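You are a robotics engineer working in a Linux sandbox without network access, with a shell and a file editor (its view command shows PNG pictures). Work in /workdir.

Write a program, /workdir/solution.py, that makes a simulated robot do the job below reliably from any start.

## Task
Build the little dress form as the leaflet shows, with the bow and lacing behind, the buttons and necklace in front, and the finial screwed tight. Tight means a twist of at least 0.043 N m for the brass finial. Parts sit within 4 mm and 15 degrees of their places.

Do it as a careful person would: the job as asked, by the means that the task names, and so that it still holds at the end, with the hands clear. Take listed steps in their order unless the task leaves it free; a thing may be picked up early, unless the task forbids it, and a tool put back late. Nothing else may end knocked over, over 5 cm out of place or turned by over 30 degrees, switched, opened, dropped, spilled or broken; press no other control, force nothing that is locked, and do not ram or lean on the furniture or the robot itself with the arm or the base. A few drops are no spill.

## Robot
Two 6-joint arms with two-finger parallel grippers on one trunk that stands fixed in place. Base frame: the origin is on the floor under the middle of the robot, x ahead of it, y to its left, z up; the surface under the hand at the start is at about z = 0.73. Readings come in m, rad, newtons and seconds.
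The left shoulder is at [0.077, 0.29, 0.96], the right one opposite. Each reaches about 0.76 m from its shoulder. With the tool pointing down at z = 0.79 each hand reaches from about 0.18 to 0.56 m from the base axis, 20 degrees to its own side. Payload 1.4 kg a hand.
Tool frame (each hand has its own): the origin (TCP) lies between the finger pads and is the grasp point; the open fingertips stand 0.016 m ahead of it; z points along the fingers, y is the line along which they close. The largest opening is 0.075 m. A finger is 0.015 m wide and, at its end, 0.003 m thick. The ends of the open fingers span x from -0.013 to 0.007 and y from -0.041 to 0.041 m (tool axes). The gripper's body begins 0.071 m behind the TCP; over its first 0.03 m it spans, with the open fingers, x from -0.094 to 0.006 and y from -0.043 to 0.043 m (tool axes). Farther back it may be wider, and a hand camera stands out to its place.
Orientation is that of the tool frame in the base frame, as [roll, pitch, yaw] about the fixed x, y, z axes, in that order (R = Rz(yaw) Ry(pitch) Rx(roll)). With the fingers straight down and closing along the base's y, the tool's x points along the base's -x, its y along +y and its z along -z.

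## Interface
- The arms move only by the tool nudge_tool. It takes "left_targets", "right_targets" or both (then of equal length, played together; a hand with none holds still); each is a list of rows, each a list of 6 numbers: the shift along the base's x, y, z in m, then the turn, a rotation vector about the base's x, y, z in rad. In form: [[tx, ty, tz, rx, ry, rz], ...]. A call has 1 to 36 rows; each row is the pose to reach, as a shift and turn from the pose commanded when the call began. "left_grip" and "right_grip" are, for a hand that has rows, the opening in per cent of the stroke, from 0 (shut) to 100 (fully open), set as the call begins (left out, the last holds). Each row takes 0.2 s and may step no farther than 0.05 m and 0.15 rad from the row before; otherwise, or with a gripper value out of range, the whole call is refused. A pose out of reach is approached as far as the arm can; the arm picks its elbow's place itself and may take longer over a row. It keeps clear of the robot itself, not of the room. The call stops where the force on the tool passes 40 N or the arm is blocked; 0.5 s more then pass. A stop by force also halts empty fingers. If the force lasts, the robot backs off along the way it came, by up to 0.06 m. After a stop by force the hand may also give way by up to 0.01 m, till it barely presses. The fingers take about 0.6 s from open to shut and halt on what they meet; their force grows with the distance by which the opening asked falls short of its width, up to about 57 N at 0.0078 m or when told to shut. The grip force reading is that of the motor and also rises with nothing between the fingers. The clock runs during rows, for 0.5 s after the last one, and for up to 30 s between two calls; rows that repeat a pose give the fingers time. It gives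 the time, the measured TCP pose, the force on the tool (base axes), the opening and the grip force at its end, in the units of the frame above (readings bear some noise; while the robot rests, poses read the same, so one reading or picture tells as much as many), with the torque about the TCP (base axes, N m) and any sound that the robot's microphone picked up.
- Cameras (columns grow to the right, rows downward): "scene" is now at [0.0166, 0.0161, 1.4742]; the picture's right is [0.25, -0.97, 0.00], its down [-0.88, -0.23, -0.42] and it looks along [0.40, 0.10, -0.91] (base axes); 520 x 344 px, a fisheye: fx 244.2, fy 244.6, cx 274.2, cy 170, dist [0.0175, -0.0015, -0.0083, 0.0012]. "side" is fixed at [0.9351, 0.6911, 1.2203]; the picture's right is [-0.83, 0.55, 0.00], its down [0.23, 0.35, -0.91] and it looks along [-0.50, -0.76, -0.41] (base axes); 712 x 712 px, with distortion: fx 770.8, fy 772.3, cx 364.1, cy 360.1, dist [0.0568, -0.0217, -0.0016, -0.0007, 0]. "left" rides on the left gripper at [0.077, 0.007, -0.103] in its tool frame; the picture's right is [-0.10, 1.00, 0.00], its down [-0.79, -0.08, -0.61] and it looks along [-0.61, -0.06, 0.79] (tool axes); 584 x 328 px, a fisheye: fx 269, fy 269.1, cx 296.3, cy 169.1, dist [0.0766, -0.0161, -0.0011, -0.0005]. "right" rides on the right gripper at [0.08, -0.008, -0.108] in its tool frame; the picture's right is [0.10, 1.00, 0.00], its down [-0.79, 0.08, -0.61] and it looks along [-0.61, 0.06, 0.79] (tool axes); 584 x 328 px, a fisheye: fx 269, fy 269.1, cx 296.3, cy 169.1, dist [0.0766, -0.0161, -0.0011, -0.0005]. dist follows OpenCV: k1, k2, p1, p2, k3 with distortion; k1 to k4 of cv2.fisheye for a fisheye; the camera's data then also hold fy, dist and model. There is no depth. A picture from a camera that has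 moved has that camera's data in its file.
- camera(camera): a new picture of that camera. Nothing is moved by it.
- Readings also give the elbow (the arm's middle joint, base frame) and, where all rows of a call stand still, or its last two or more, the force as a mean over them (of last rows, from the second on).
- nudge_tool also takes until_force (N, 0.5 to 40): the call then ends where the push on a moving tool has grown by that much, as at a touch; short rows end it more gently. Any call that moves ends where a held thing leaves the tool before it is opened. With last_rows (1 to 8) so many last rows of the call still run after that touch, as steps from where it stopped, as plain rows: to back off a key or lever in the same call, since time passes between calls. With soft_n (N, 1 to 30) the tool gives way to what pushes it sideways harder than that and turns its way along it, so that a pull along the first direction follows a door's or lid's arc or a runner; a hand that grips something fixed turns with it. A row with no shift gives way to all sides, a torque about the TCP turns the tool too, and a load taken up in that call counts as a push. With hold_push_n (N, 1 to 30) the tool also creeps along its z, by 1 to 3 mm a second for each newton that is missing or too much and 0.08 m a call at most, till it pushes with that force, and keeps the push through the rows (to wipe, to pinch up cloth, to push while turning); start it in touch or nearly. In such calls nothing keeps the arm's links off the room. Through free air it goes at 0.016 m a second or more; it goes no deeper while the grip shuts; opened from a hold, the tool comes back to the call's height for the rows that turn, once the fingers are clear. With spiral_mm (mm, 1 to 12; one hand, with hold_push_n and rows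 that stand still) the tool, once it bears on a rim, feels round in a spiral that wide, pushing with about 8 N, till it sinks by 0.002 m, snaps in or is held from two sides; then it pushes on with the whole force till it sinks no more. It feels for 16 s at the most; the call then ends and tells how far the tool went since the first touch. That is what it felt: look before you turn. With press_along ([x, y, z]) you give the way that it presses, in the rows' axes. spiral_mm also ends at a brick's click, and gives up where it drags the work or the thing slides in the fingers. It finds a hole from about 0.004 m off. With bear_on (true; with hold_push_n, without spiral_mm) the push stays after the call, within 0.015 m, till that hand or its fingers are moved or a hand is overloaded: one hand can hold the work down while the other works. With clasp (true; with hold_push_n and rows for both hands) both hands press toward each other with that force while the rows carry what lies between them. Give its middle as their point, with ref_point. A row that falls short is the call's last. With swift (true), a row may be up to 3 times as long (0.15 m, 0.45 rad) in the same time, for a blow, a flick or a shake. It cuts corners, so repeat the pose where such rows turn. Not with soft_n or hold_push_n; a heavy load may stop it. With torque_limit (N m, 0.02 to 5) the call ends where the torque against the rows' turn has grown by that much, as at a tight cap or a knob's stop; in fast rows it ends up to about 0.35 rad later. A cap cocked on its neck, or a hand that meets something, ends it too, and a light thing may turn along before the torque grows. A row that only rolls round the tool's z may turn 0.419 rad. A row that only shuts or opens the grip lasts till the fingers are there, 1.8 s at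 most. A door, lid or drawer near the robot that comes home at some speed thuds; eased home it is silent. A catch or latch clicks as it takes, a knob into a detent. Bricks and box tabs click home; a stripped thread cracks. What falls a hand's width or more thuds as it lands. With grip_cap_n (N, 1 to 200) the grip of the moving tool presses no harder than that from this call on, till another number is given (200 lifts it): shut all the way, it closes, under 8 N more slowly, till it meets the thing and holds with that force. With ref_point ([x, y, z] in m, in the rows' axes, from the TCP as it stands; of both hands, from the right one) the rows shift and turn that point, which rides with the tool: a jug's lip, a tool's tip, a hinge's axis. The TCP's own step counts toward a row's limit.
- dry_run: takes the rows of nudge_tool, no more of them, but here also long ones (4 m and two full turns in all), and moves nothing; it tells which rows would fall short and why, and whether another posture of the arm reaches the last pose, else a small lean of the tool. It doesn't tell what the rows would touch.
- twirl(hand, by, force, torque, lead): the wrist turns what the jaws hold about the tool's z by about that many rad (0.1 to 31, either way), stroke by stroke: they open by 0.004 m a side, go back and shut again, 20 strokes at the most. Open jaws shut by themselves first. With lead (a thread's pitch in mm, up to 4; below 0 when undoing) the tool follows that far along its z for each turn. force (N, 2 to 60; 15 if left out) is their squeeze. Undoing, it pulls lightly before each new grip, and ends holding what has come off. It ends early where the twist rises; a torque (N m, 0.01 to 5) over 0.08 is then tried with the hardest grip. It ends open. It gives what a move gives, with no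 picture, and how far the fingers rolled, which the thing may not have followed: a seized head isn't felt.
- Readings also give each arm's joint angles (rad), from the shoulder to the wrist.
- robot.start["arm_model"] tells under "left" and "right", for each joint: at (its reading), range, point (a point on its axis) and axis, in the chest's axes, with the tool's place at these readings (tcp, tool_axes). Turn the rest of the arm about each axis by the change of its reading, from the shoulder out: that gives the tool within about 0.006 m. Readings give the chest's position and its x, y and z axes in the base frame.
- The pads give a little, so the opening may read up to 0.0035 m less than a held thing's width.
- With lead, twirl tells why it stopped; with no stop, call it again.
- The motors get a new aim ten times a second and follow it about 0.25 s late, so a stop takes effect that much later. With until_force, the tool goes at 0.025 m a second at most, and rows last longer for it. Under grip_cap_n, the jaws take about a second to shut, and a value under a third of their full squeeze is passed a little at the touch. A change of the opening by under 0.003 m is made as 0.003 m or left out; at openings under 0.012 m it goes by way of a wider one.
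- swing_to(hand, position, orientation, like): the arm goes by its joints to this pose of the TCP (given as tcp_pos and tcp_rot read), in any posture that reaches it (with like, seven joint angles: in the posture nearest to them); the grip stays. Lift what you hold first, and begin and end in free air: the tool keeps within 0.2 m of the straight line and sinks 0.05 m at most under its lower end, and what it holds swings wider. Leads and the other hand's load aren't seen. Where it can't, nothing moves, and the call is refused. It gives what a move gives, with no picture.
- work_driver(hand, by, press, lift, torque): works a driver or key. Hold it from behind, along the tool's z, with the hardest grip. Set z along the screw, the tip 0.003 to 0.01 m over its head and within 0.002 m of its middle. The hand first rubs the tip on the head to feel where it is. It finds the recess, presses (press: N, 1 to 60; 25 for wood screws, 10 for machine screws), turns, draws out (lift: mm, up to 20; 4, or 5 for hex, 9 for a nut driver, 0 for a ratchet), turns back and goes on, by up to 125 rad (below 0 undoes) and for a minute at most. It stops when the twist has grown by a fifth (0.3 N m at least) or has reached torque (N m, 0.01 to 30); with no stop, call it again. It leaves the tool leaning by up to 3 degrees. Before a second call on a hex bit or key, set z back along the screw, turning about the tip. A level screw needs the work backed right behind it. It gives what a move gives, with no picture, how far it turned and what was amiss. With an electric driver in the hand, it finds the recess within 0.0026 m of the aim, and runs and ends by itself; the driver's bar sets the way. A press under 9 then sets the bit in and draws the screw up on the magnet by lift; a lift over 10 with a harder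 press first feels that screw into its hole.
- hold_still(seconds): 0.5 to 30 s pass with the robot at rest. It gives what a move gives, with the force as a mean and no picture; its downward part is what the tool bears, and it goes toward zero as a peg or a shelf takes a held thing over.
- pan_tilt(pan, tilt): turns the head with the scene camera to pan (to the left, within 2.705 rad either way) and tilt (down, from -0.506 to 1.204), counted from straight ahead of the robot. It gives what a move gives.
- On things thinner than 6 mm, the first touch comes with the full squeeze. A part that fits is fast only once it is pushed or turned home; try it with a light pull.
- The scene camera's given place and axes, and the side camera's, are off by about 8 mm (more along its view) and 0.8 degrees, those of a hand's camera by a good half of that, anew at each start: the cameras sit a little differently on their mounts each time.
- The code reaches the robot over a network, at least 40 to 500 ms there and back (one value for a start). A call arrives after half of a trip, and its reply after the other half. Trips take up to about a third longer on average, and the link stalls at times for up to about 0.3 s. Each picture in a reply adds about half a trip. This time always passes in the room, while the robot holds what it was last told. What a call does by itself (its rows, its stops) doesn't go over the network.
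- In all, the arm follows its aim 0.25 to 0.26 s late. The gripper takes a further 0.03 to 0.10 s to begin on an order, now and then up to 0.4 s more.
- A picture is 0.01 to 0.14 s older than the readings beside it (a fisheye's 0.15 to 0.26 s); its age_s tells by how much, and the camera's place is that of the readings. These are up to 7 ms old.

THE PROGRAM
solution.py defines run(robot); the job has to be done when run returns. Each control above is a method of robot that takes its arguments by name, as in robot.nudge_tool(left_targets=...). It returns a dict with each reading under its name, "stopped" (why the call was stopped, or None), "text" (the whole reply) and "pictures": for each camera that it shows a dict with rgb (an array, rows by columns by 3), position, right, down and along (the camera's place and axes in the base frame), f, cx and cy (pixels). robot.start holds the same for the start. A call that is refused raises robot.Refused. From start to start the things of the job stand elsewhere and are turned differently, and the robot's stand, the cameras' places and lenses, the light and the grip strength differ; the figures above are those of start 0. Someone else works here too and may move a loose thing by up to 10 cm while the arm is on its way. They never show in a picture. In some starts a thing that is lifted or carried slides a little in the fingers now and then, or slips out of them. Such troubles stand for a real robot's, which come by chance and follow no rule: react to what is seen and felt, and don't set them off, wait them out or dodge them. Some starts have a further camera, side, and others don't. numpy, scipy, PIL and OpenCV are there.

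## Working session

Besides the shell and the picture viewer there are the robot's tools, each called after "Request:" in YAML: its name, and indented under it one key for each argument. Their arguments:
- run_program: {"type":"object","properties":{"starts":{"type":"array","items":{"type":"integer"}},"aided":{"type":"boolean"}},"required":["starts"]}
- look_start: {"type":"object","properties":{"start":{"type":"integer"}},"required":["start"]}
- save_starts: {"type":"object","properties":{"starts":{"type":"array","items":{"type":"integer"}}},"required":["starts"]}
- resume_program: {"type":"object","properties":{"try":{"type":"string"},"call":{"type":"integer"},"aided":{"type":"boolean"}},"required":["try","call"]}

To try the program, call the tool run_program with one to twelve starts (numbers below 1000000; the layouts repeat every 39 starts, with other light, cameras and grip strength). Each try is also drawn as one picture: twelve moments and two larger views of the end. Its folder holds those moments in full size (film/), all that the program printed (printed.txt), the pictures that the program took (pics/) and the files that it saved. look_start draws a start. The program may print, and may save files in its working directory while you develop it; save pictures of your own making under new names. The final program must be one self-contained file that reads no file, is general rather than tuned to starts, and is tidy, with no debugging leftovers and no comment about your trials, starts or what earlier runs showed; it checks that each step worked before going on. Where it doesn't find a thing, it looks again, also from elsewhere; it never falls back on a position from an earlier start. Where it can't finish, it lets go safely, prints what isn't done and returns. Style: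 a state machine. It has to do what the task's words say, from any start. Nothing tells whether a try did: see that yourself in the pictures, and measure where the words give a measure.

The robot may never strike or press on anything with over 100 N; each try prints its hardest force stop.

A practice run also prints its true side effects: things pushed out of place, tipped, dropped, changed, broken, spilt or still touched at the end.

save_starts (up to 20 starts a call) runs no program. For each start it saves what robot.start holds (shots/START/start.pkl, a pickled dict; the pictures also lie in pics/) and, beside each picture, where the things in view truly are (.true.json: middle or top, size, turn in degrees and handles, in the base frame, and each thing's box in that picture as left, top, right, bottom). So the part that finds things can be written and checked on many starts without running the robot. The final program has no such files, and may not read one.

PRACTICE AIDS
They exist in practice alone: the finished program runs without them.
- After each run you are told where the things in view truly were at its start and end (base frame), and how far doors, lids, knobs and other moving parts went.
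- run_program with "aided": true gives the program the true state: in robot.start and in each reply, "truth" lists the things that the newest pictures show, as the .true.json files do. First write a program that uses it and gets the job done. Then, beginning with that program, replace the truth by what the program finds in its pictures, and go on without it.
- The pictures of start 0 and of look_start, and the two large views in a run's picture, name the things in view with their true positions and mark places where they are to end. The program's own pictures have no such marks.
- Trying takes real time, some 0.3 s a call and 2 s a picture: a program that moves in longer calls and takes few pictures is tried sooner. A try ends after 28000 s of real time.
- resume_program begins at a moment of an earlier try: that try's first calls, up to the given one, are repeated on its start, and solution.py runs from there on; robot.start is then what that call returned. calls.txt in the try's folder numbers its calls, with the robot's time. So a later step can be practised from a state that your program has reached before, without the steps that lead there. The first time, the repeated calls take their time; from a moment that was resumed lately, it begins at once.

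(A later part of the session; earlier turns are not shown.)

```bash
cd /workdir && cat src/10_geometry.py src/40_belief.py src/70_rig.py src/75_views.py
```

```text
"""Builds the little dress form with two arms and their hand cameras.

The program keeps one Gaussian belief over the errors of both arms and the poses of the
board and of all parts.  Every picture corrects it by the edges of the parts' known shapes.
A planner picks hand, grasp and path on that belief, and a state machine (class Builder)
takes the steps of the leaflet, checking each of them before it goes on.
"""
import copy
from collections import namedtuple

import cv2
import numpy as np
from scipy import ndimage
from scipy.sparse import csgraph
from scipy.spatial.transform import Rotation

cv2.setNumThreads(1)

MM = 0.001
DEG = np.pi / 180
UP = np.array([0.0, 0.0, 1.0])


# ---------------------------------------------------------------------------------------
# Rigid motions.  A pose is a 4 x 4 matrix; all helpers take stacks of them, too.
# ---------------------------------------------------------------------------------------

def rot(vector):
    vector = np.array(vector, float)
    return Rotation.from_rotvec(vector.reshape(-1, 3)).as_matrix().reshape(vector.shape + (3,))


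def rotvec(matrix):
    return Rotation.from_matrix(matrix.reshape(-1, 3, 3)).as_rotvec().reshape(matrix.shape[:-1])


def pose(turn=np.eye(3), place=(0.0, 0.0, 0.0)):
    turn, place = np.asarray(turn, float), np.asarray(place, float)
    result = np.zeros(np.broadcast_shapes(turn.shape[:-2], place.shape[:-1]) + (4, 4))
    result[..., :3, :3], result[..., :3, 3], result[..., 3, 3] = turn, place, 1.0
    return result


def spin(angle, axis=UP):
    """The pose that turns by angle about an axis through the origin."""
    return pose(rot(np.multiply.outer(angle, axis)))


def shift(vector):
    return pose(place=vector)


def invert(frame):
    back = np.swapaxes(frame[..., :3, :3], -1, -2)
    return pose(back, -(back @ frame[..., :3, 3:])[..., 0])


def carry(frame, points):
    """Points given in a frame, in that frame's parent."""
    return points @ np.swapaxes(frame[..., :3, :3], -1, -2) + (
        frame[..., None, :3, 3] if frame.ndim > 2 else frame[:3, 3])


def nudged(frame, step):
    """A pose shifted by step[:3] and turned by step[3:] about its origin, in the parent's axes."""
    return pose(rot(step[..., 3:]) @ frame[..., :3, :3], frame[..., :3, 3] + step[..., :3])


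def gap(start, end):
    """The step that nudges one pose into another."""
    turn = end[..., :3, :3] @ np.swapaxes(start[..., :3, :3], -1, -2)
    return np.concatenate([end[..., :3, 3] - start[..., :3, 3], rotvec(turn)], -1)


def length(vector):
    return np.sqrt(np.einsum("...i,...i->...", vector, vector))


def unit(vector):
    return vector / (length(vector)[..., None] + 1e-12)


def dot(a, b):
    return np.einsum("...i,...i->...", a, b)


def skew(v):
    return np.array([[0, -v[2], v[1]], [v[2], 0, -v[0]], [-v[1], v[0], 0]])


def wrap(angle, period=2 * np.pi):
    return (angle + period / 2) % period - period / 2


def yaw_of(frame):
    return np.arctan2(frame[..., 1, 0] - frame[..., 0, 1], frame[..., 0, 0] + frame[..., 1, 1])


def lean_of(frame):
    return np.arccos(np.clip(frame[..., 2, 2], -1, 1))


def grid(*axes):
    """All combinations of the given values, as one flat array for each."""
    return [a.ravel() for a in np.meshgrid(*axes, indexing="ij")]


def tool_turn(heading, tilt):
    """The tool pointing down, swung by tilt toward heading, with its camera trailing behind."""
    return spin(heading) @ spin(-tilt, (0.0, 1.0, 0.0)) @ pose(np.diag([-1.0, 1.0, -1.0]))


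# ---------------------------------------------------------------------------------------
# The belief: a Kalman filter over the arms' errors and a tree of poses.
# ---------------------------------------------------------------------------------------

Posture = namedtuple("Posture", "q sense width")

# An arm's errors: for each joint an offset, a sag for each N m, its play and what is left
# over and changes with each move; then a shift of the whole arm.
ARM_MEAN = DEG * np.r_[np.zeros(6), 0, 0.03, 0.09, 0.2, 0.1, 0, np.full(6, 0.06), np.zeros(9)]
ARM_SIGMA = np.r_[DEG * np.array([0.7, 0.7, 0.7, 2.7, 2.7, 2.7, 0, 0.02, 0.04, 0.12, 0.15, 0]),
                  np.full(6, 0.07 * DEG), DEG * np.array([0.12, 0.13, 0.12, 0.16, 0.18, 0.2]),
                  np.full(3, 0.012)]
SLACK, SLACK_SPAN = slice(18, 24), 0.05


def sigmas(across, up, lean, yaw):
    """The uncertainty of a pose, from mm and degrees."""
    return np.array([across * MM, across * MM, up * MM, lean * DEG, lean * DEG, yaw * DEG])


class Belief:
    """Named values with one joint covariance.  A pose is kept in its parent's frame."""

    def __init__(self):
        self.value, self.parent, self.slot, self.posture = {}, {}, {}, {}
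        self.cov = np.zeros((0, 0))
        for hand, side in SIDE.items():
            self.put(hand, ARM_MEAN, ARM_SIGMA)
            self.put(hand + " camera", camera_mount(side), sigmas(3.7, 4.7, 0.45, 0.4), hand)

    def copy(self):
        twin = object.__new__(Belief)
        twin.__dict__ = {key: item.copy() for key, item in self.__dict__.items()}
        return twin

    def restore(self, earlier):
        self.__dict__ = earlier.copy().__dict__

    def put(self, name, value, sigma, parent=None):
        """Sets a value anew, forgetting all that was known of it."""
        if name not in self.slot:
            self.slot[name] = slice(len(self.cov), len(self.cov) + len(sigma))
            self.cov = np.pad(self.cov, (0, len(sigma)))
        own = self.slot[name]
        self.value[name], self.parent[name] = value, parent
        self.cov[own] = self.cov[:, own] = 0
        self.cov[own, own] = np.diag(np.square(sigma))

    def forget(self, name):
        self.value.pop(name, None)
        self.parent.pop(name, None)

    def parts(self):
        return [name for name in ORDER if name in self.value]

    def root(self, name):
        """The lowest part of those that a part is built on."""
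        return self.root(self.parent[name]) if self.parent[name] in ORDER else name

    def held(self, hand):
        return next((name for name in self.parts() if self.parent[name] == hand), None)

    def correct(self, step):
        for name, value in self.value.items():
            own = step[self.slot[name]]
            self.value[name] = value + own if name in SIDE else nudged(value, own)

    def move_arm(self, hand, posture):
        """Takes over new readings; the joints' slack changes the more, the farther they went."""
        went = abs(posture.q - self.posture[hand].q) if hand in self.posture else np.ones(6)
        kept = 0.95 * np.exp(-went / SLACK_SPAN)
        slack = np.arange(len(self.cov))[self.slot[hand]][SLACK]
        self.cov[slack] *= kept[:, None]
        self.cov[:, slack] *= kept
        self.cov[slack, slack] += (1 - kept**2) * ARM_SIGMA[SLACK] ** 2
        self.value[hand] = self.value[hand].copy()
        self.value[hand][SLACK] *= kept
        self.posture[hand] = posture

    def shake_arm(self, hand, factor):
        """Allows for the joints lying so many times farther off their readings than usual."""
        slack = np.arange(len(self.cov))[self.slot[hand]][SLACK]
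        self.cov[slack, slack] += (factor * ARM_SIGMA[SLACK]) ** 2

    @staticmethod
    def joint_terms(hand, q, sense, went=0.0):
        """What each of an arm's four kinds of joint error is multiplied by."""
        torques = gravity_torques(forward(SIDE[hand], q))
        return np.stack(np.broadcast_arrays(1.0, torques, -sense, np.exp(-went / SLACK_SPAN)), -2)

    def joint_error(self, hand, q, sense, went=0.0):
        return (self.joint_terms(hand, q, sense, went) * self.value[hand][:24].reshape(4, 6)).sum(-2)

    def joints(self, hand):
        """The arm's true joint angles."""
        q, sense, _ = self.posture[hand]
        return q + self.joint_error(hand, q, sense)

    def arm_shift(self, hand):
        return self.value[hand][24:]

    def solve(self, hand, tool):
        """The true joint angles that bring the tool to a pose."""
        return inverse(SIDE[hand], shift(-self.arm_shift(hand)) @ tool)

    def place(self, name):
        """The pose of a thing, or of a hand's tool, in the base frame."""
        if name is None:
            return np.eye(4)
        if name in SIDE:
            return shift(self.arm_shift(name)) @ forward(SIDE[name], self.joints(name)).tool
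        return self.place(self.parent[name]) @ self.value[name]

    def motion(self, name):
        """How a thing moves (about the base's origin) with each number of the belief."""
        if name is None:
            return np.zeros((6, len(self.cov)))
        result = self.motion(self.parent[name])
        if name in SIDE:
            chain = forward(SIDE[name], self.joints(name))
            joints = np.c_[np.cross(chain.pivots + self.arm_shift(name), chain.axes), chain.axes].T
            terms = self.joint_terms(name, *self.posture[name][:2])
            result[:, self.slot[name]] = np.hstack([joints * term for term in terms] + [np.eye(6, 3)])
        else:
            result[:, self.slot[name]] = self._own_motion(name)
        return result

    def _own_motion(self, name):
        above = self.place(self.parent[name])
        turn, origin = above[:3, :3], carry(above, self.value[name][:3, 3])
        return np.block([[turn, skew(origin) @ turn], [np.zeros((3, 3)), turn]])

    def hand_over(self, name, parent):
        """Lets a thing, where it is now, ride on another one."""
        relative = self.motion(name) - self.motion(parent)
        self.value[name] = invert(self.place(parent)) @ self.place(name)
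        self.parent[name] = parent
        change = np.eye(len(self.cov))
        change[self.slot[name]] = np.linalg.solve(self._own_motion(name), relative)
        self.cov = change @ self.cov @ change.T

    def loosen(self, name, sigma, about=None):
        """Allows for a thing having moved in its parent's frame, turning about a point there."""
        lever = np.zeros(3) if about is None else about - self.value[name][:3, 3]
        effect = np.block([[np.eye(3), skew(lever)], [np.zeros((3, 3)), np.eye(3)]]) * sigma
        self.cov[self.slot[name], self.slot[name]] += effect @ effect.T

    def loosen_turn(self, name, sigma):
        """Allows for a thing having turned about its own axis."""
        effect = np.r_[0, 0, 0, sigma * self.value[name][:3, 2]]
        self.cov[self.slot[name], self.slot[name]] += np.outer(effect, effect)

    def pin(self, name, value, sigma):
        """Takes in that a thing has this pose in its parent's frame, as surely as sigma says."""
        own = self.slot[name]
        gain = self.cov[:, own] @ np.linalg.inv(self.cov[own, own] + np.diag(np.square(sigma)))
        self.correct(gain @ gap(self.value[name], value))
        self.cov = self.cov - gain @ self.cov[own]

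    def doubt(self, name):
        return np.sqrt(np.diag(self.cov)[self.slot[name]])


# ---------------------------------------------------------------------------------------
# The robot's controls, in terms of true poses.
# ---------------------------------------------------------------------------------------

class Setback(Exception):
    """A step didn't come out as it should."""


ROWS_A_CALL = 36
PARKED = {hand: inverse(side, shift([0.22, 0.4 * side, 1.02]) @ tool_turn(0.35 * side, 0.2))
          for hand, side in SIDE.items()}


def paced(side, path, speeds):
    """The rows of a path whose steps may be taken at these speeds (m a row), eased in and out."""
    tools = forward(side, path).tool
    marks = carry(tools, np.array([(0, 0, 0.016), (0.09, 0, -0.11), (-0.06, 0, -0.17)]))
    went, turned = length(np.diff(marks, axis=0)).max(-1), length(gap(tools[:-1], tools[1:])[:, 3:])
    along = np.cumsum(went) - went / 2
    ends = np.minimum(along, went.sum() - along)
    speeds = np.minimum(speeds, np.sqrt(0.02 * (ends + MM)))
    speeds = np.sqrt(np.min(speeds**2 + 0.02 * abs(along[:, None] - along), 1))
    time = np.r_[0, np.cumsum(np.maximum(went / speeds, turned / 0.13) + 1e-9)]
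    ticks = np.linspace(0, time[-1], 2 + int(time[-1]))[1:]
    return np.stack([np.interp(ticks, time, angles) for angles in path.T], -1)


def sense_after(sense, steps):
    """On which side of their play the joints lie after each of some steps."""
    senses = []
    for step in steps:
        sense = np.clip(sense + step / 0.004, -1, 1)
        senses.append(sense)
    return np.array(senses)


class Rig:
    def __init__(self, robot):
        self.robot, self.belief, self.reading = robot, Belief(), robot.start
        self.aims, self.blank, self.random = {}, {}, np.random.default_rng(0)
        for hand, side in SIDE.items():
            posture = Posture(self.angles(hand), np.zeros(6), self.width(hand))
            self.belief.move_arm(hand, posture)
            self.aims[hand] = forward(side, posture.q).tool
        for hand in SIDE:
            self.blank[hand] = View(hand, robot.start["pictures"][hand], self.belief.posture)
            self.blank[hand].aim(self.belief)

    def angles(self, hand):
        return np.array(self.reading[f"{hand}_joint angles"])[JOINTS_READ]

    def width(self, hand):
        return self.reading[f"{hand}_width"]

    def holds(self, hand):
        return self.width(hand) > 4.5 * MM and self.reading[f"{hand}_finger_force"] > 12

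    def picture(self, source):
        picture = self.robot.camera(camera=source)["pictures"][source]
        if source not in SIDE:
            axes = np.stack([picture[key] for key in ("right", "down", "along")], -1)
            self.belief.put("scene camera", pose(rot(rotvec(axes)), picture["position"]),
                            sigmas(8, 12, 0.8, 0.8))
        return View(source, picture, self.belief.posture)

    def look(self, hand, skip=()):
        """Takes a picture and corrects the belief by it."""
        view = self.picture(hand)
        view.seen = track(self.belief, view, skip)
        return view

    def command(self, hand, tools, opening=None, trail=None):
        """One call that takes the tool, as the robot reckons it, through some poses."""
        orders = {f"{hand}_targets": gap(self.aims[hand], tools).tolist()}
        if opening is not None:
            orders[f"{hand}_grip"] = float(np.clip(100 * opening / STROKE, 0, 100))
        try:
            self.reading = self.robot.nudge_tool(**orders)
        except self.robot.Refused as refusal:
            raise Setback(f"a move was refused: {refusal}") from refusal
        for each, before in list(self.belief.posture.items()):
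            q = self.angles(each)
            steps = [q - before.q]
            if each == hand and trail is not None and len(trail) > 3 and not self.reading["stopped"]:
                steps = np.diff(np.vstack([before.q, trail]), axis=0) + (q - trail[-1]) / len(trail)
            self.belief.move_arm(each, Posture(q, sense_after(before.sense, steps)[-1], self.width(each)))
        self.aims[hand] = tools[-1]
        if self.reading["stopped"]:
            self.aims[hand] = forward(SIDE[hand], self.angles(hand)).tool
            raise Setback(f"the {hand} arm stopped: {self.reading['stopped']}")

    def make_up(self, hand, share):
        """Lets the next move make up for a share of what the arm has stayed behind its aim."""
        now = forward(SIDE[hand], self.angles(hand)).tool
        self.aims[hand] = nudged(self.aims[hand], share * gap(self.aims[hand], now))

    def follow(self, hand, path, speeds, opening=None, rest=1):
        """Moves an arm along true joint angles, from where it is, and lets it come to rest."""
        side, now = SIDE[hand], self.belief.posture[hand]
        rows = paced(side, path, np.broadcast_to(speeds, len(path))[1:])
        senses = sense_after(now.sense, np.diff(np.vstack([path[0], rows]), axis=0))
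        read = rows - self.belief.joint_error(hand, rows, senses, abs(rows - path[0]))
        read = np.vstack([read] + [read[-1:]] * rest)
        for part in np.array_split(read, -(-len(read) // ROWS_A_CALL)):
            self.command(hand, forward(side, part).tool, opening, part)

    def travel(self, hand, goal, opening=None, margin=TRAVEL_GAP):
        """Takes an arm to these joint angles on a free way, with the other one out of it."""
        width = max(self.width(hand), opening or 0)
        room = Room(self.belief, hand, width)
        path = room.path(goal, margin) if room.gaps(goal) > 0 else None
        if path is None and not self.is_parked(OTHER[hand]):
            self.park(OTHER[hand], make_way=False)
            room = Room(self.belief, hand, width)
            path = room.path(goal, margin)
        if path is None:
            raise Setback(f"the {hand} arm has no free way")
        self.follow(hand, path, np.clip(0.9 * room.gaps(path), 0.008, 0.045), opening)
        self.make_up(hand, 0.5)

    def glide(self, hand, *tools, speed=0.008, opening=None, rest=1):
        """Moves the tool in straight lines through some true poses."""
        corners = [self.belief.place(hand), *tools]
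        line = np.concatenate([tool_line(a, b) for a, b in zip(corners, corners[1:])])
        path = np.vstack([self.belief.joints(hand), self.belief.solve(hand, line)])
        if not np.all(joint_room(path) > -0.05):
            raise Setback(f"the {hand} arm can't reach")
        self.make_up(hand, 0.9 * np.exp(-len(line) / 6))
        self.follow(hand, path, speed, opening, rest)

    def grip(self, hand, opening):
        self.command(hand, self.aims[hand][None], opening)

    def is_parked(self, hand):
        return abs(self.belief.joints(hand) - PARKED[hand]).max() < 0.15

    def park(self, hand, make_way=True):
        if self.is_parked(hand):
            return
        if make_way or Room(self.belief, hand).path(PARKED[hand]) is not None:
            self.travel(hand, PARKED[hand])


# ---------------------------------------------------------------------------------------
# Where to look from.
# ---------------------------------------------------------------------------------------

def work_top(belief, cell, rim=0.04):
    """Points on the board and round it that the robot's chest doesn't cover."""
    x, y = grid(*[np.arange(-half - rim, half + rim, cell) for half in BOARD_HALF])
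    points = carry(belief.place("board"), np.c_[x, y, 0 * x][y < LEAFLET_FOOT[0]])
    return points[box_gap(points[:, :2], CHEST_MIDDLE[:2], CHEST_HALF[:2]) > 0.01]


def sight(belief, blank, tools, points):
    """How sharply the camera at each tool pose sees each point: 1 from 0.25 m, 0 if not at all."""
    frames = tools @ belief.value[blank.camera]
    rays = frames[:, None, :3, 3] - points
    shown = blank.shows(blank.lens.pixels(carry(invert(frames), points)))
    return shown * np.minimum(0.25 / length(rays), 1.3) ** 2, unit(rays)


def survey_views(rig, points, count):
    """Hands and joint angles from which the points are seen well, each of them several times."""
    belief, options = rig.belief, {}
    for hand, blank in rig.blank.items():
        bearing, reach, z, swing, tilt = rig.random.uniform(
            (-1.3, 0.18, 0.88, -1.3, -0.35), (1.3, 0.6, 1.0, 1.3, 0.8), (1500, 5)).T
        tools = (shift(arm_base(SIDE[hand]) * (1, 1, 0)) @ spin(bearing) @ shift(np.c_[reach, 0 * z, z])
                 @ tool_turn(swing, tilt))
        q, gaps = Room(belief, hand, STROKE, other=False).fits(tools, 0.2)
        sharpness, rays = sight(belief, blank, tools[gaps > 0.05], points)
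        options[hand] = q[gaps > 0.05], sharpness * np.clip(2.5 * rays[..., 2] - 0.9, 0, 1)
    seen, chosen = np.zeros(len(points)), []
    for hand in (list(SIDE) * count)[:count]:
        q, worth = options[hand]
        gains = (np.exp(-seen / 1.2) - np.exp(-(seen + worth) / 1.2)).sum(1)
        for earlier_hand, earlier in chosen:
            if earlier_hand == hand:
                gains *= np.minimum(length(q - earlier) / 0.9, 1)
        if gains.any():
            chosen.append((hand, q[np.argmax(gains)]))
            seen += worth[np.argmax(gains)]
    return sorted(chosen, key=lambda view: (view[0], view[1][0]))


def survey(rig, points, count):
    """Pictures of the points from several places."""
    views = []
    for hand, q in survey_views(rig, points, count):
        rig.park(OTHER[hand])
        rig.travel(hand, q, STROKE, margin=0.03)
        views.append(rig.picture(hand))
    return views


def watch(rig, hand, points, liking, keep_off=()):
    """Brings a free hand's camera to where it sees all points, from a side that is liked.

    liking rates the directions from the points to the camera; keep_off are joint angles that
    the other arm is going to take.  Tells whether there is such a place.
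    """
    belief, blank, middle = rig.belief, rig.blank[hand], points.mean(0)
    swing, tilt, roll, distance, column, row = rig.random.uniform(
        (-1.7, -0.2, -0.6, 0.14, 0.2, 0.1), (1.7, 1.9, 0.6, 0.32, 0.8, 0.6), (6000, 6)).T
    turns = tool_turn(np.arctan2(*(middle - arm_base(SIDE[hand]))[1::-1]) + swing, tilt) @ spin(roll)
    ahead = distance[:, None] * blank.lens.rays(np.c_[column, row] * blank.lens.size)
    tools = shift(middle - carry(turns @ belief.value[blank.camera], ahead[:, None])[:, 0]) @ turns
    tools[0] = belief.place(hand)
    sharpness, rays = sight(belief, blank, tools, points)
    worth = sharpness.min(1) * liking(rays.mean(1)) * np.r_[1.4, np.ones(len(tools) - 1)]
    room = Room(belief, hand, STROKE)
    room.balls = np.vstack([room.balls] + [placed_balls(belief, OTHER[hand], q) for q in keep_off])
    screens = np.vstack([room.balls] + [moved_balls(belief.place(name), PART_BALLS[name])
                                        for name in belief.parts() if belief.parent[name] == "board"
                                        and name != "foot"])
    for chosen in np.array_split(np.argsort(-worth), 12):
        for i, q, free in zip(chosen, *room.fits(tools[chosen], 0.15)):
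            eye = carry(tools[i], belief.value[blank.camera][:3, 3])
            if worth[i] > 0.05 and free > 0.025 and not behind_balls(points, eye, screens).any():
                if i == 0 or room.path(q) is not None:
                    rig.travel(hand, q, STROKE)
                    return True
    return False
```

```bash
cd /workdir && cat src/55_search.py src/60_room.py
```

```text
# ---------------------------------------------------------------------------------------
# Finding the board and the parts where nothing is known of their places.
# ---------------------------------------------------------------------------------------

def find_board(belief, view):
    """Sets the board on the most teal rectangle of the head's picture; tells if that fits."""
    cell, half = 0.006, 125
    x, y = np.meshgrid(*[np.arange(-half, half + 1) * cell] * 2)
    middle = np.array([0.45, 0.0, BOARD_TOP])
    points = np.stack([x, y, 0 * x], -1).reshape(-1, 3) + middle
    view.aim(belief)
    logs = np.log(sample(view.image, view.pixels(points)) + 10)
    teal = np.clip((logs[:, 1] - logs[:, 0] + 0.04) / 0.1, -1, 1) * view.sees(points)
    teal = teal.reshape(x.shape).astype(np.float32)
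    size, best = tuple(int(2 * h / cell) | 1 for h in BAIZE_HALF), (0.0, None)
    for yaw in np.arange(-180, 0, 1.5) * DEG:
        turn = spin(yaw)[:2, :2]
        warp = np.c_[turn, half - turn @ (half, half)]
        turned = cv2.warpAffine(teal, warp, teal.shape, flags=cv2.INTER_LINEAR | cv2.WARP_INVERSE_MAP)
        _, score, _, spot = cv2.minMaxLoc(cv2.blur(turned, size, borderType=cv2.BORDER_CONSTANT))
        if score > best[0]:
            best = score, shift(middle + np.r_[turn @ (np.array(spot) - half) * cell, 0]) @ spin(yaw)
    if best[0] < 0.1:
        return False
    belief.put("board", best[1], sigmas(20, 0.5, 0.03, 2.5))
    return mean_support(fit_edges(belief, view, ["board"])) > SUPPORT_NEEDED


def calibrate(belief, views):
    """Corrects the belief by the board in some views, in the order that fits them best."""
    best, best_support = None, 0.0
    random = np.random.default_rng(0)
    for attempt in range(8):
        trial = belief.copy()
        for index in random.permutation(len(views)):
            track(trial, views[index])
        support = np.mean([mean_support(fit_edges(at(trial, view), view, ["board"])) for view in views])
        if support > best_support:
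            best, best_support = trial, support
        if attempt >= 2 and best_support > 0.85:
            break
    if best:
        belief.restore(at(best, views[-1]))
    return best_support


def at(belief, view):
    """A copy of the belief with the arms as they were in a view."""
    twin = belief.copy()
    for hand, posture in view.postures.items():
        twin.move_arm(hand, posture)
    return twin


TILE = np.stack(grid(*[np.arange(-20, 21, 2) * MM] * 2), -1)
Rest = namedtuple("Rest", "frame sigma")
Guess = namedtuple("Guess", "score name frame sigma")


def lying_poses(name):
    """The poses in which a part can lie on its side, with its middle over the origin."""
    leans = np.arange(0, 360 if name in FACED else 180, 2) * DEG
    frames = spin(leans, (1, 0, 0)) @ shift(-HEIGHT[name] / 2 * UP)
    heights = -carry(frames, SHAPES[name].edges[:, :3])[..., 2].min(-1)
    stable = (heights == ndimage.minimum_filter1d(heights, 9)) & (abs(abs(wrap(leans)) - 1.9) < 0.8)
    return (shift(np.outer(heights, UP)) @ frames)[stable]


LYING_POSES = {name: lying_poses(name) for name in ORDER[1:] if name not in CAGES}


def is_lying(frame):
    return lean_of(frame) > 1


def rests_of(name, tumbled):
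    """Ways for a part to rest on a level top, with its middle over the origin."""
    steps = {"neck": 1, "finial": 1, "foot": 3, "column": 3}.get(name, 5 if name in CAGES else 6)
    span = np.pi if name in FACED else np.pi / 2
    rests = [Rest(spin(yaw), sigmas(3, 0.3, 0.2, 0 if steps == 1 else 12))
             for yaw in np.arange(steps) * span / steps]
    for frame in LYING_POSES.get(name, ()) if tumbled or name == "finial" else ():
        rests += [Rest(spin(yaw) @ frame, sigmas(3, 1, 6 if name in FACED else 4, 12))
                  for yaw in np.arange(12) * np.pi / 6]
    return rests


def rests_at(name, spot, tumbled):
    """The poses, in the board's frame, that a part may have near a spot."""
    level, beyond, rests = rests_of(name, tumbled), abs(spot) - BOARD_HALF, []
    if beyond.max() < 0.01:
        rests += level
    if beyond.max() > -0.005:
        rests += [Rest(shift(-BOARD_THICKNESS * UP) @ frame, sigma) for frame, sigma in level]
    if -0.012 < beyond.max() < RADIUS[name] + 0.005 and RADIUS[name] > 0.015:
        outward = np.r_[np.sign(spot) * (beyond == beyond.max()), 0]
        tipped = shift(-3 * MM * UP) @ spin(BOARD_THICKNESS / RADIUS[name], np.cross(UP, outward))
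        rests += [Rest(tipped @ frame, sigmas(3, 2, 5, 12)) for frame, _ in level if lean_of(frame) < 0.1]
    return [Rest(shift(np.r_[spot, 0]) @ frame, sigma) for frame, sigma in rests]


def edge_charts(view, by_hue):
    """For eight directions, how much each pixel looks like an edge across that direction."""
    image = cv2.GaussianBlur(view.image, (0, 0), 0.7)
    image = hues(image) if by_hue else (image / 255) ** 1.9
    dx, dy = (cv2.Sobel(image, -1, *order, scale=1 / 8) for order in ((1, 0), (0, 1)))
    level = 0.45 if by_hue else cv2.GaussianBlur(image.mean(-1), (0, 0), 3) + 0.012
    size = np.sqrt(dot(dx, dx) + dot(dy, dy)) / level
    angle = np.arctan2(2 * dot(dx, dy), dot(dx, dx) - dot(dy, dy)) / 2
    shown = view.shows(np.stack(np.meshgrid(*map(np.arange, view.lens.size)), -1))
    charts = []
    for direction in np.arange(8) * np.pi / 8:
        chart = (np.minimum(4 * size, 1) ** 2 * np.cos(angle - direction) ** 10).astype(np.float32)
        chart = cv2.GaussianBlur(cv2.dilate(chart, np.ones((3, 3), np.uint8)), (0, 0), 1.0)
        charts.append(np.where(shown, chart, 0.35))
    return np.array(charts, np.float16)


class Search:
    """Looks for missing parts in some views: by blobs, then by outlines, then by full fits."""

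    def __init__(self, belief, views):
        self.belief, self.board = belief, belief.place("board")
        self.views = [copy.copy(view) for view in views]
        for view in self.views:
            own = at(belief, view)
            fit_edges(own, view, ["board"])
            view.aim(own)
            view.masks = [view.pixels(carry(own.place(name), SHAPES[name].edges[:, :3])) for name in own.parts()]
            view.aim(own)
            view.frame = self.board @ invert(own.place("board")) @ view.frame
        self.charts = {}
        self.cells = np.stack(np.meshgrid(np.arange(-0.54, 0.54, 2 * MM), np.arange(-0.23, 0.17, 2 * MM)), -1)
        self.points = carry(self.board, np.dstack([self.cells, np.full(self.cells.shape[:2], 0.008)]))
        self.busy = self.busy_map()

    def busy_map(self):
        """Where the views show edges both along and across the board, which its rim doesn't."""
        total, weights = 0.0, 10.0
        for view in self.views:
            logs = np.log(sample(cv2.GaussianBlur(view.image, (0, 0), 0.8), view.pixels(self.points)) + 15)
            shown = view.sees(self.points.reshape(-1, 3)).reshape(logs.shape[:2])
            shown = ndimage.minimum_filter(shown, 5)
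            changes = [ndimage.maximum_filter(shown * length(np.roll(logs, 2, axis) - np.roll(logs, -2, axis)), 5)
                       for axis in (0, 1)]
            weight = shown / length(self.points - view.frame[:3, 3]) ** 4
            total, weights = total + weight * np.minimum(np.min(changes, 0) / 0.5, 1), weights + weight
        return total / weights

    def blobs(self, name):
        """Spots that are busy all over the size of a part and not taken by another."""
        busy = self.busy.copy()
        for other in self.belief.parts():
            busy[part_gap(other, self.belief.place(other), self.points) < 4 * MM] = 0
        busy, spots = cv2.GaussianBlur(busy, (0, 0), 0.55 * RADIUS[name] / (2 * MM)), []
        while len(spots) < (8 if RADIUS[name] > 0.04 else 18) and busy.max() > 0.35:
            spots.append(self.cells[np.unravel_index(busy.argmax(), busy.shape)])
            busy[length(self.cells - spots[-1]) < max(0.025, 0.8 * RADIUS[name])] = 0
        return spots

    def best_views(self, name, spot, count):
        """The numbers of the views that would show a part at a spot best."""
        points = np.vstack([np.eye(3), -np.eye(3)]) * (RADIUS[name], RADIUS[name], 0.018)
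        points = carry(self.board, points + np.r_[spot, 0.018])
        worth = np.array([view.sees(points).mean() ** 3 / length(view.frame[:3, 3] - points[0]) ** 2
                          for view in self.views])
        return [i for i in np.argsort(-worth)[:count] if worth[i] > max(0.2 * worth.max(), 2.0)]

    def outline_scores(self, name, frame, number):
        """How well a part's outline lies on the edges of a view, for each shift within a tile."""
        view, frame = self.views[number], self.board @ frame
        contour = SHAPES[name].contour(carry(invert(frame), view.frame[:3, 3]))
        along = np.cumsum(contour.spacing * (contour.kind != CREASE))
        chosen = np.searchsorted(along, (np.arange(60) + 0.5) / 60 * along[-1])
        points, normals = carry(frame, contour.points[chosen]), contour.normals[chosen] @ frame[:3, :3].T
        onward = np.cross(normals, unit(view.frame[:3, 3] - points))
        pixels = view.pixels(points + MM * np.array(np.broadcast_arrays(0.0, *self.board[:3, :2].T, onward)))
        slopes = (pixels[1:] - pixels[0]) / MM
        direction = np.round(np.arctan2(slopes[2, :, 0], -slopes[2, :, 1]) * 8 / np.pi).astype(int) % 8
        moved = pixels[0] + (TILE @ slopes[:2].reshape(2, -1)).reshape(-1, 60, 2) + 0.5
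        column, row = moved.clip(0, view.lens.size - 1).astype(int).transpose(2, 0, 1)
        key = number, name == "finial"
        if key not in self.charts:
            self.charts[key] = edge_charts(view, key[1])
        return self.charts[key][direction, row, column].mean(1, np.float32)

    def is_taken(self, name, frame):
        """Whether a part in this pose would reach into one that has been found."""
        middle = carry(self.board @ frame, HEIGHT[name] / 2 * UP)
        return any(part_gap(other, self.belief.place(other), middle) < min(0.5 * RADIUS[name], 0.012)
                   for other in self.belief.parts())

    def guesses(self, name, tumbled):
        """The few poses in which a part's outline fits best."""
        found, chosen, most = [], [], 8 if name == "finial" or tumbled else 3
        for spot in self.blobs(name):
            numbers = self.best_views(name, spot, 3)
            for frame, sigma in rests_at(name, spot, tumbled) if numbers else ():
                scores = np.mean([self.outline_scores(name, frame, number) for number in numbers], 0)
                found.append(Guess(scores.max(), name, shift(np.r_[TILE[scores.argmax()], 0]) @ frame, sigma))
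        found.sort(key=lambda guess: -guess.score)
        for guess in found:
            near = sum(length(guess.frame[:2, 3] - other.frame[:2, 3]) < 0.025 for other in chosen)
            if (len(chosen) < 2 * most and near < most and guess.score > 0.85 * found[0].score
                    and not self.is_taken(name, guess.frame)):
                chosen.append(guess)
        if name in FACED:
            chosen += [guess._replace(frame=guess.frame @ spin(np.pi)) for guess in chosen
                       if not is_lying(guess.frame)]
        return chosen

    def checked(self, guess):
        """The guess after a fit to the edges, scored by how closely they bear it out."""
        trial, name = self.belief.copy(), guess.name
        trial.put(name, guess.frame, guess.sigma, "board")
        views = [copy.copy(self.views[i]) for i in self.best_views(name, guess.frame[:2, 3], 4)]
        for view in views:
            trial = at(trial, view)
            fit_edges(trial, view, [name])
        trial.put(name, trial.value[name], sigmas(0.3, 0.1, 0.1, 0.5), "board")
        seen = [sighting for view in views for sighting in fit_edges(at(trial, view), view, [name]).values()]
        score = sum(s.closeness * s.points for s in seen) / (sum(s.points for s in seen) + 5)
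        return guess._replace(score=score, frame=trial.value[name])

    def find(self, tumbled=False):
        """Puts those of the missing parts that it finds into the belief, the large ones first."""
        self.log = []
        for group in (CAGES, ["foot"], FACED, ["column", "neck"], ["finial"]):
            guesses = [self.checked(guess) for name in group if name not in self.belief.value
                       for guess in self.guesses(name, tumbled)]
            self.log += guesses
            for score, name, frame, sigma in sorted(guesses, key=lambda guess: -guess.score):
                if score > 0.3 and name not in self.belief.value and not self.is_taken(name, frame):
                    self.belief.put(name, frame, sigma / 2, "board")


# ---------------------------------------------------------------------------------------
# The room, as far as a moving hand has to keep clear of it, and paths through it.
# ---------------------------------------------------------------------------------------

LEAFLET_HALF, LEAFLET_FOOT, LEAFLET_TOP = 0.28, np.array([0.17, -0.009]), np.array([0.3, 0.26])
PART_TOP = 0.047
CLOSE_WORK = 4 * MM
TRAVEL_GAP = 14 * MM
STACK_PADDING = 6 * MM
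WORK_JOINT_ROOM = 0.08
JOINT_REACH = np.array([0.45, 0.45, 0.45, 0.3, 0.22, 0.12])


def distance_chart(shape):
    """The distance from a part, by height (from -0.1 m) and radius, in cells of half a mm."""
    z, r = np.mgrid[-200:300, :340] * 0.5 * MM
    radius = np.interp(z, shape.rows[:, 0], shape.rows[:, 1:3].max(1) + abs(shape.rows[:, 3]) / 2)
    points = shape.edges[:, :3]
    corners = np.c_[length(points[:, :2]), points[:, 2]][points[:, 2] <= shape.body_height]
    filled = ((r <= radius) & (z >= 0) & (z <= shape.rows[-1, 0])).astype(np.uint8)
    if WIRE in shape.edges[:, 12]:
        hull = cv2.convexHull((np.vstack([corners, corners * (0, 1)]) / (0.5 * MM) + (0, 200)).astype(np.int32))
        cv2.fillConvexPoly(filled, hull, 1)
    outside, inside = (ndimage.distance_transform_edt(mask) for mask in (1 - filled, filled))
    return ((outside - inside) * 0.5 * MM).astype(np.float32)


def part_balls(name):
    """Balls that fill a part, in its own frame."""
    height, radius = HEIGHT[name], RADIUS[name]
    size = min(radius, height / 2) + 2 * MM
    ring = radius - size + 3 * MM
    angle = np.linspace(0, 2 * np.pi, 1 + int(2 * np.pi * ring / size), endpoint=False)
    levels = [height / 2] if 2 * size > height else [size - 3 * MM, height - size + 3 * MM]
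    return np.array([(r * np.cos(a), r * np.sin(a), z, size) for z in levels
                     for r, a in [(0, 0)] + [(ring, a) for a in angle if ring > 4 * MM]])


CHARTS = {name: distance_chart(SHAPES[name]) for name in ORDER}
PART_BALLS = {name: part_balls(name) for name in ORDER}


def moved_balls(frame, balls):
    return np.c_[carry(frame, balls[:, :3]), balls[:, 3]]


def box_gap(points, middle, half):
    beyond = abs(points - middle) - half
    return length(beyond.clip(0)) + beyond.max(-1).clip(None, 0)


def part_gap(name, frame, points):
    local = carry(invert(frame), points)
    return sample(CHARTS[name], np.stack([length(local[..., :2]), local[..., 2] + 0.1], -1) / (0.5 * MM))


def ball_gap(points, balls):
    squares = dot(points, points)[..., None] - 2 * points @ balls[:, :3].T + dot(balls[:, :3], balls[:, :3])
    return (np.sqrt(squares.clip(0)) - balls[:, 3]).min(-1)


class Room:
    """The obstacles of one arm.

    Its fingers and its load may come CLOSE_WORK nearer to the board and to the parts named in
    close; other built parts get a wider berth.  As long as a part is missing, all that could
    hold it counts as an obstacle.
    """

    def __init__(self, belief, hand, width=None, close=(), without=(), other=True):
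        self.belief, self.hand, self.close = belief, hand, close
        self.to_board = invert(belief.place("board"))
        self.riders = hand_balls(belief.posture[hand].width if width is None else width)
        held = belief.held(hand)
        if held and held not in without:
            self.riders = np.vstack([self.riders, moved_balls(belief.value[held], PART_BALLS[held])])
        self.frames = {name: belief.place(name) for name in belief.parts()
                       if name != held and name not in without}
        self.floor = 0.0 if len(belief.parts()) == len(ORDER) else PART_TOP
        self.balls = placed_balls(belief, OTHER[hand]) if other else None

    def gaps(self, q):
        """How far the arm is from the nearest obstacle, for any stack of joint angles."""
        centres, radii = arm_balls(SIDE[self.hand], q, self.riders)
        centres = centres + self.belief.arm_shift(self.hand)
        allowed = np.zeros(len(radii))
        allowed[:2 * len(FINGER_BALLS)] = CLOSE_WORK
        allowed[2 * len(FINGER_BALLS) + len(HAND_BALLS):len(self.riders)] = 3 * CLOSE_WORK
        local = carry(self.to_board, centres)
        half = np.r_[BOARD_HALF, BOARD_THICKNESS]
        ground = np.minimum(local[..., 2] + BOARD_THICKNESS, box_gap(local, -BOARD_THICKNESS * UP, half))
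        face = unit(LEAFLET_TOP - LEAFLET_FOOT)[::-1] * (-1, 1)
        leaflet = np.max([(local[..., 1:] - LEAFLET_FOOT) @ face, abs(local[..., 0]) - LEAFLET_HALF,
                          local[..., 2] - LEAFLET_TOP[1]], 0)
        gaps = [ground - self.floor + allowed, leaflet, box_gap(centres, CHEST_MIDDLE, CHEST_HALF),
                length(centres[..., :2]) - 0.09]
        if self.balls is not None:
            gaps.append(ball_gap(centres, self.balls) - 0.015)
        for name, frame in self.frames.items():
            padding = STACK_PADDING if self.belief.parent[name] in ORDER else 0.0
            gaps.append(part_gap(name, frame, centres) + (allowed if name in self.close else -padding))
        return (np.min(gaps, 0) - radii).min(-1)

    def joint_room(self, q):
        return joint_room(q - self.belief.value[self.hand][:6])

    def fits(self, tools, joint_margin):
        """The joint angles for each tool pose, and its gap to the obstacles (-1 out of reach)."""
        q = self.belief.solve(self.hand, tools)
        gaps, reached = np.full(q.shape[:-1], -1.0), self.joint_room(q) > joint_margin
        if reached.any():
            gaps[reached] = np.concatenate([self.gaps(part) for part in np.array_split(
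                q[reached], 1 + reached.sum() // 300)])
        return q, gaps

    def path(self, goal, margin=TRAVEL_GAP):
        """Joint angles at close steps on a short free way to the goal, or None."""
        start = self.belief.joints(self.hand)
        ends = np.array([start, goal])
        end_gaps = self.gaps(ends)

        def free(q):
            away = length((q[:, None] - ends) * JOINT_REACH)
            return self.gaps(q) > np.minimum((end_gaps - 1 * MM + 0.1 * away).min(-1), margin)

        nodes = np.vstack([ends, self._waypoints(ends)])
        nodes = nodes[np.r_[True, True, free(nodes[2:])]]
        costs = length((nodes[:, None] - nodes) * JOINT_REACH) + 0.02
        checked = set()
        for _ in range(400):
            before = csgraph.dijkstra(costs, indices=1, return_predecessors=True)[1]
            route = [0]
            while route[-1] > 1 or len(route) == 1:
                route.append(before[route[-1]])
            if route[-1] < 0:
                break
            for a, b in zip(route, route[1:]):
                if (a, b) not in checked and not free(joint_line(nodes[a], nodes[b], 0.012)).all():
                    costs[a, b] = costs[b, a] = 0
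                    break
                checked.add((a, b))
            else:
                legs = [joint_line(nodes[a], nodes[b], 0.004) for a, b in zip(route, route[1:])]
                return np.vstack([start] + legs)
        return None

    def _waypoints(self, ends):
        tools = shift(self.belief.arm_shift(self.hand)) @ forward(SIDE[self.hand], ends).tool
        raised = [shift(rise * UP) @ tools @ shift(-back * UP)
                  for rise, back in ((0.03, 0), (0.07, 0), (0.03, 0.05), (0.1, 0.06), (0, 0.1))]
        random = np.random.default_rng(0)
        between = ends[0] + random.random((90, 1)) * (ends[1] - ends[0])
        between += random.random((90, 1)) * (0.35 * random.normal(size=(90, 6)) - [0, 0.55, 0.1, -0.2, 0, 0])
        nodes = np.vstack([self.belief.solve(self.hand, np.concatenate(raised)), between])
        return nodes[self.joint_room(nodes) > WORK_JOINT_ROOM]


def joint_line(start, end, step):
    count = 1 + int(length((end - start) * JOINT_REACH) / step)
    return start + np.arange(1, count + 1)[:, None] / count * (end - start)


def tool_line(start, end, step=2 * MM):
    """Poses at close steps from one to the other, the first left out."""
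    change = gap(start, end)
    count = 1 + int(max(length(change[:3]), 0.15 * length(change[3:])) / step)
    return nudged(start, np.arange(1, count + 1)[:, None] / count * change)
```

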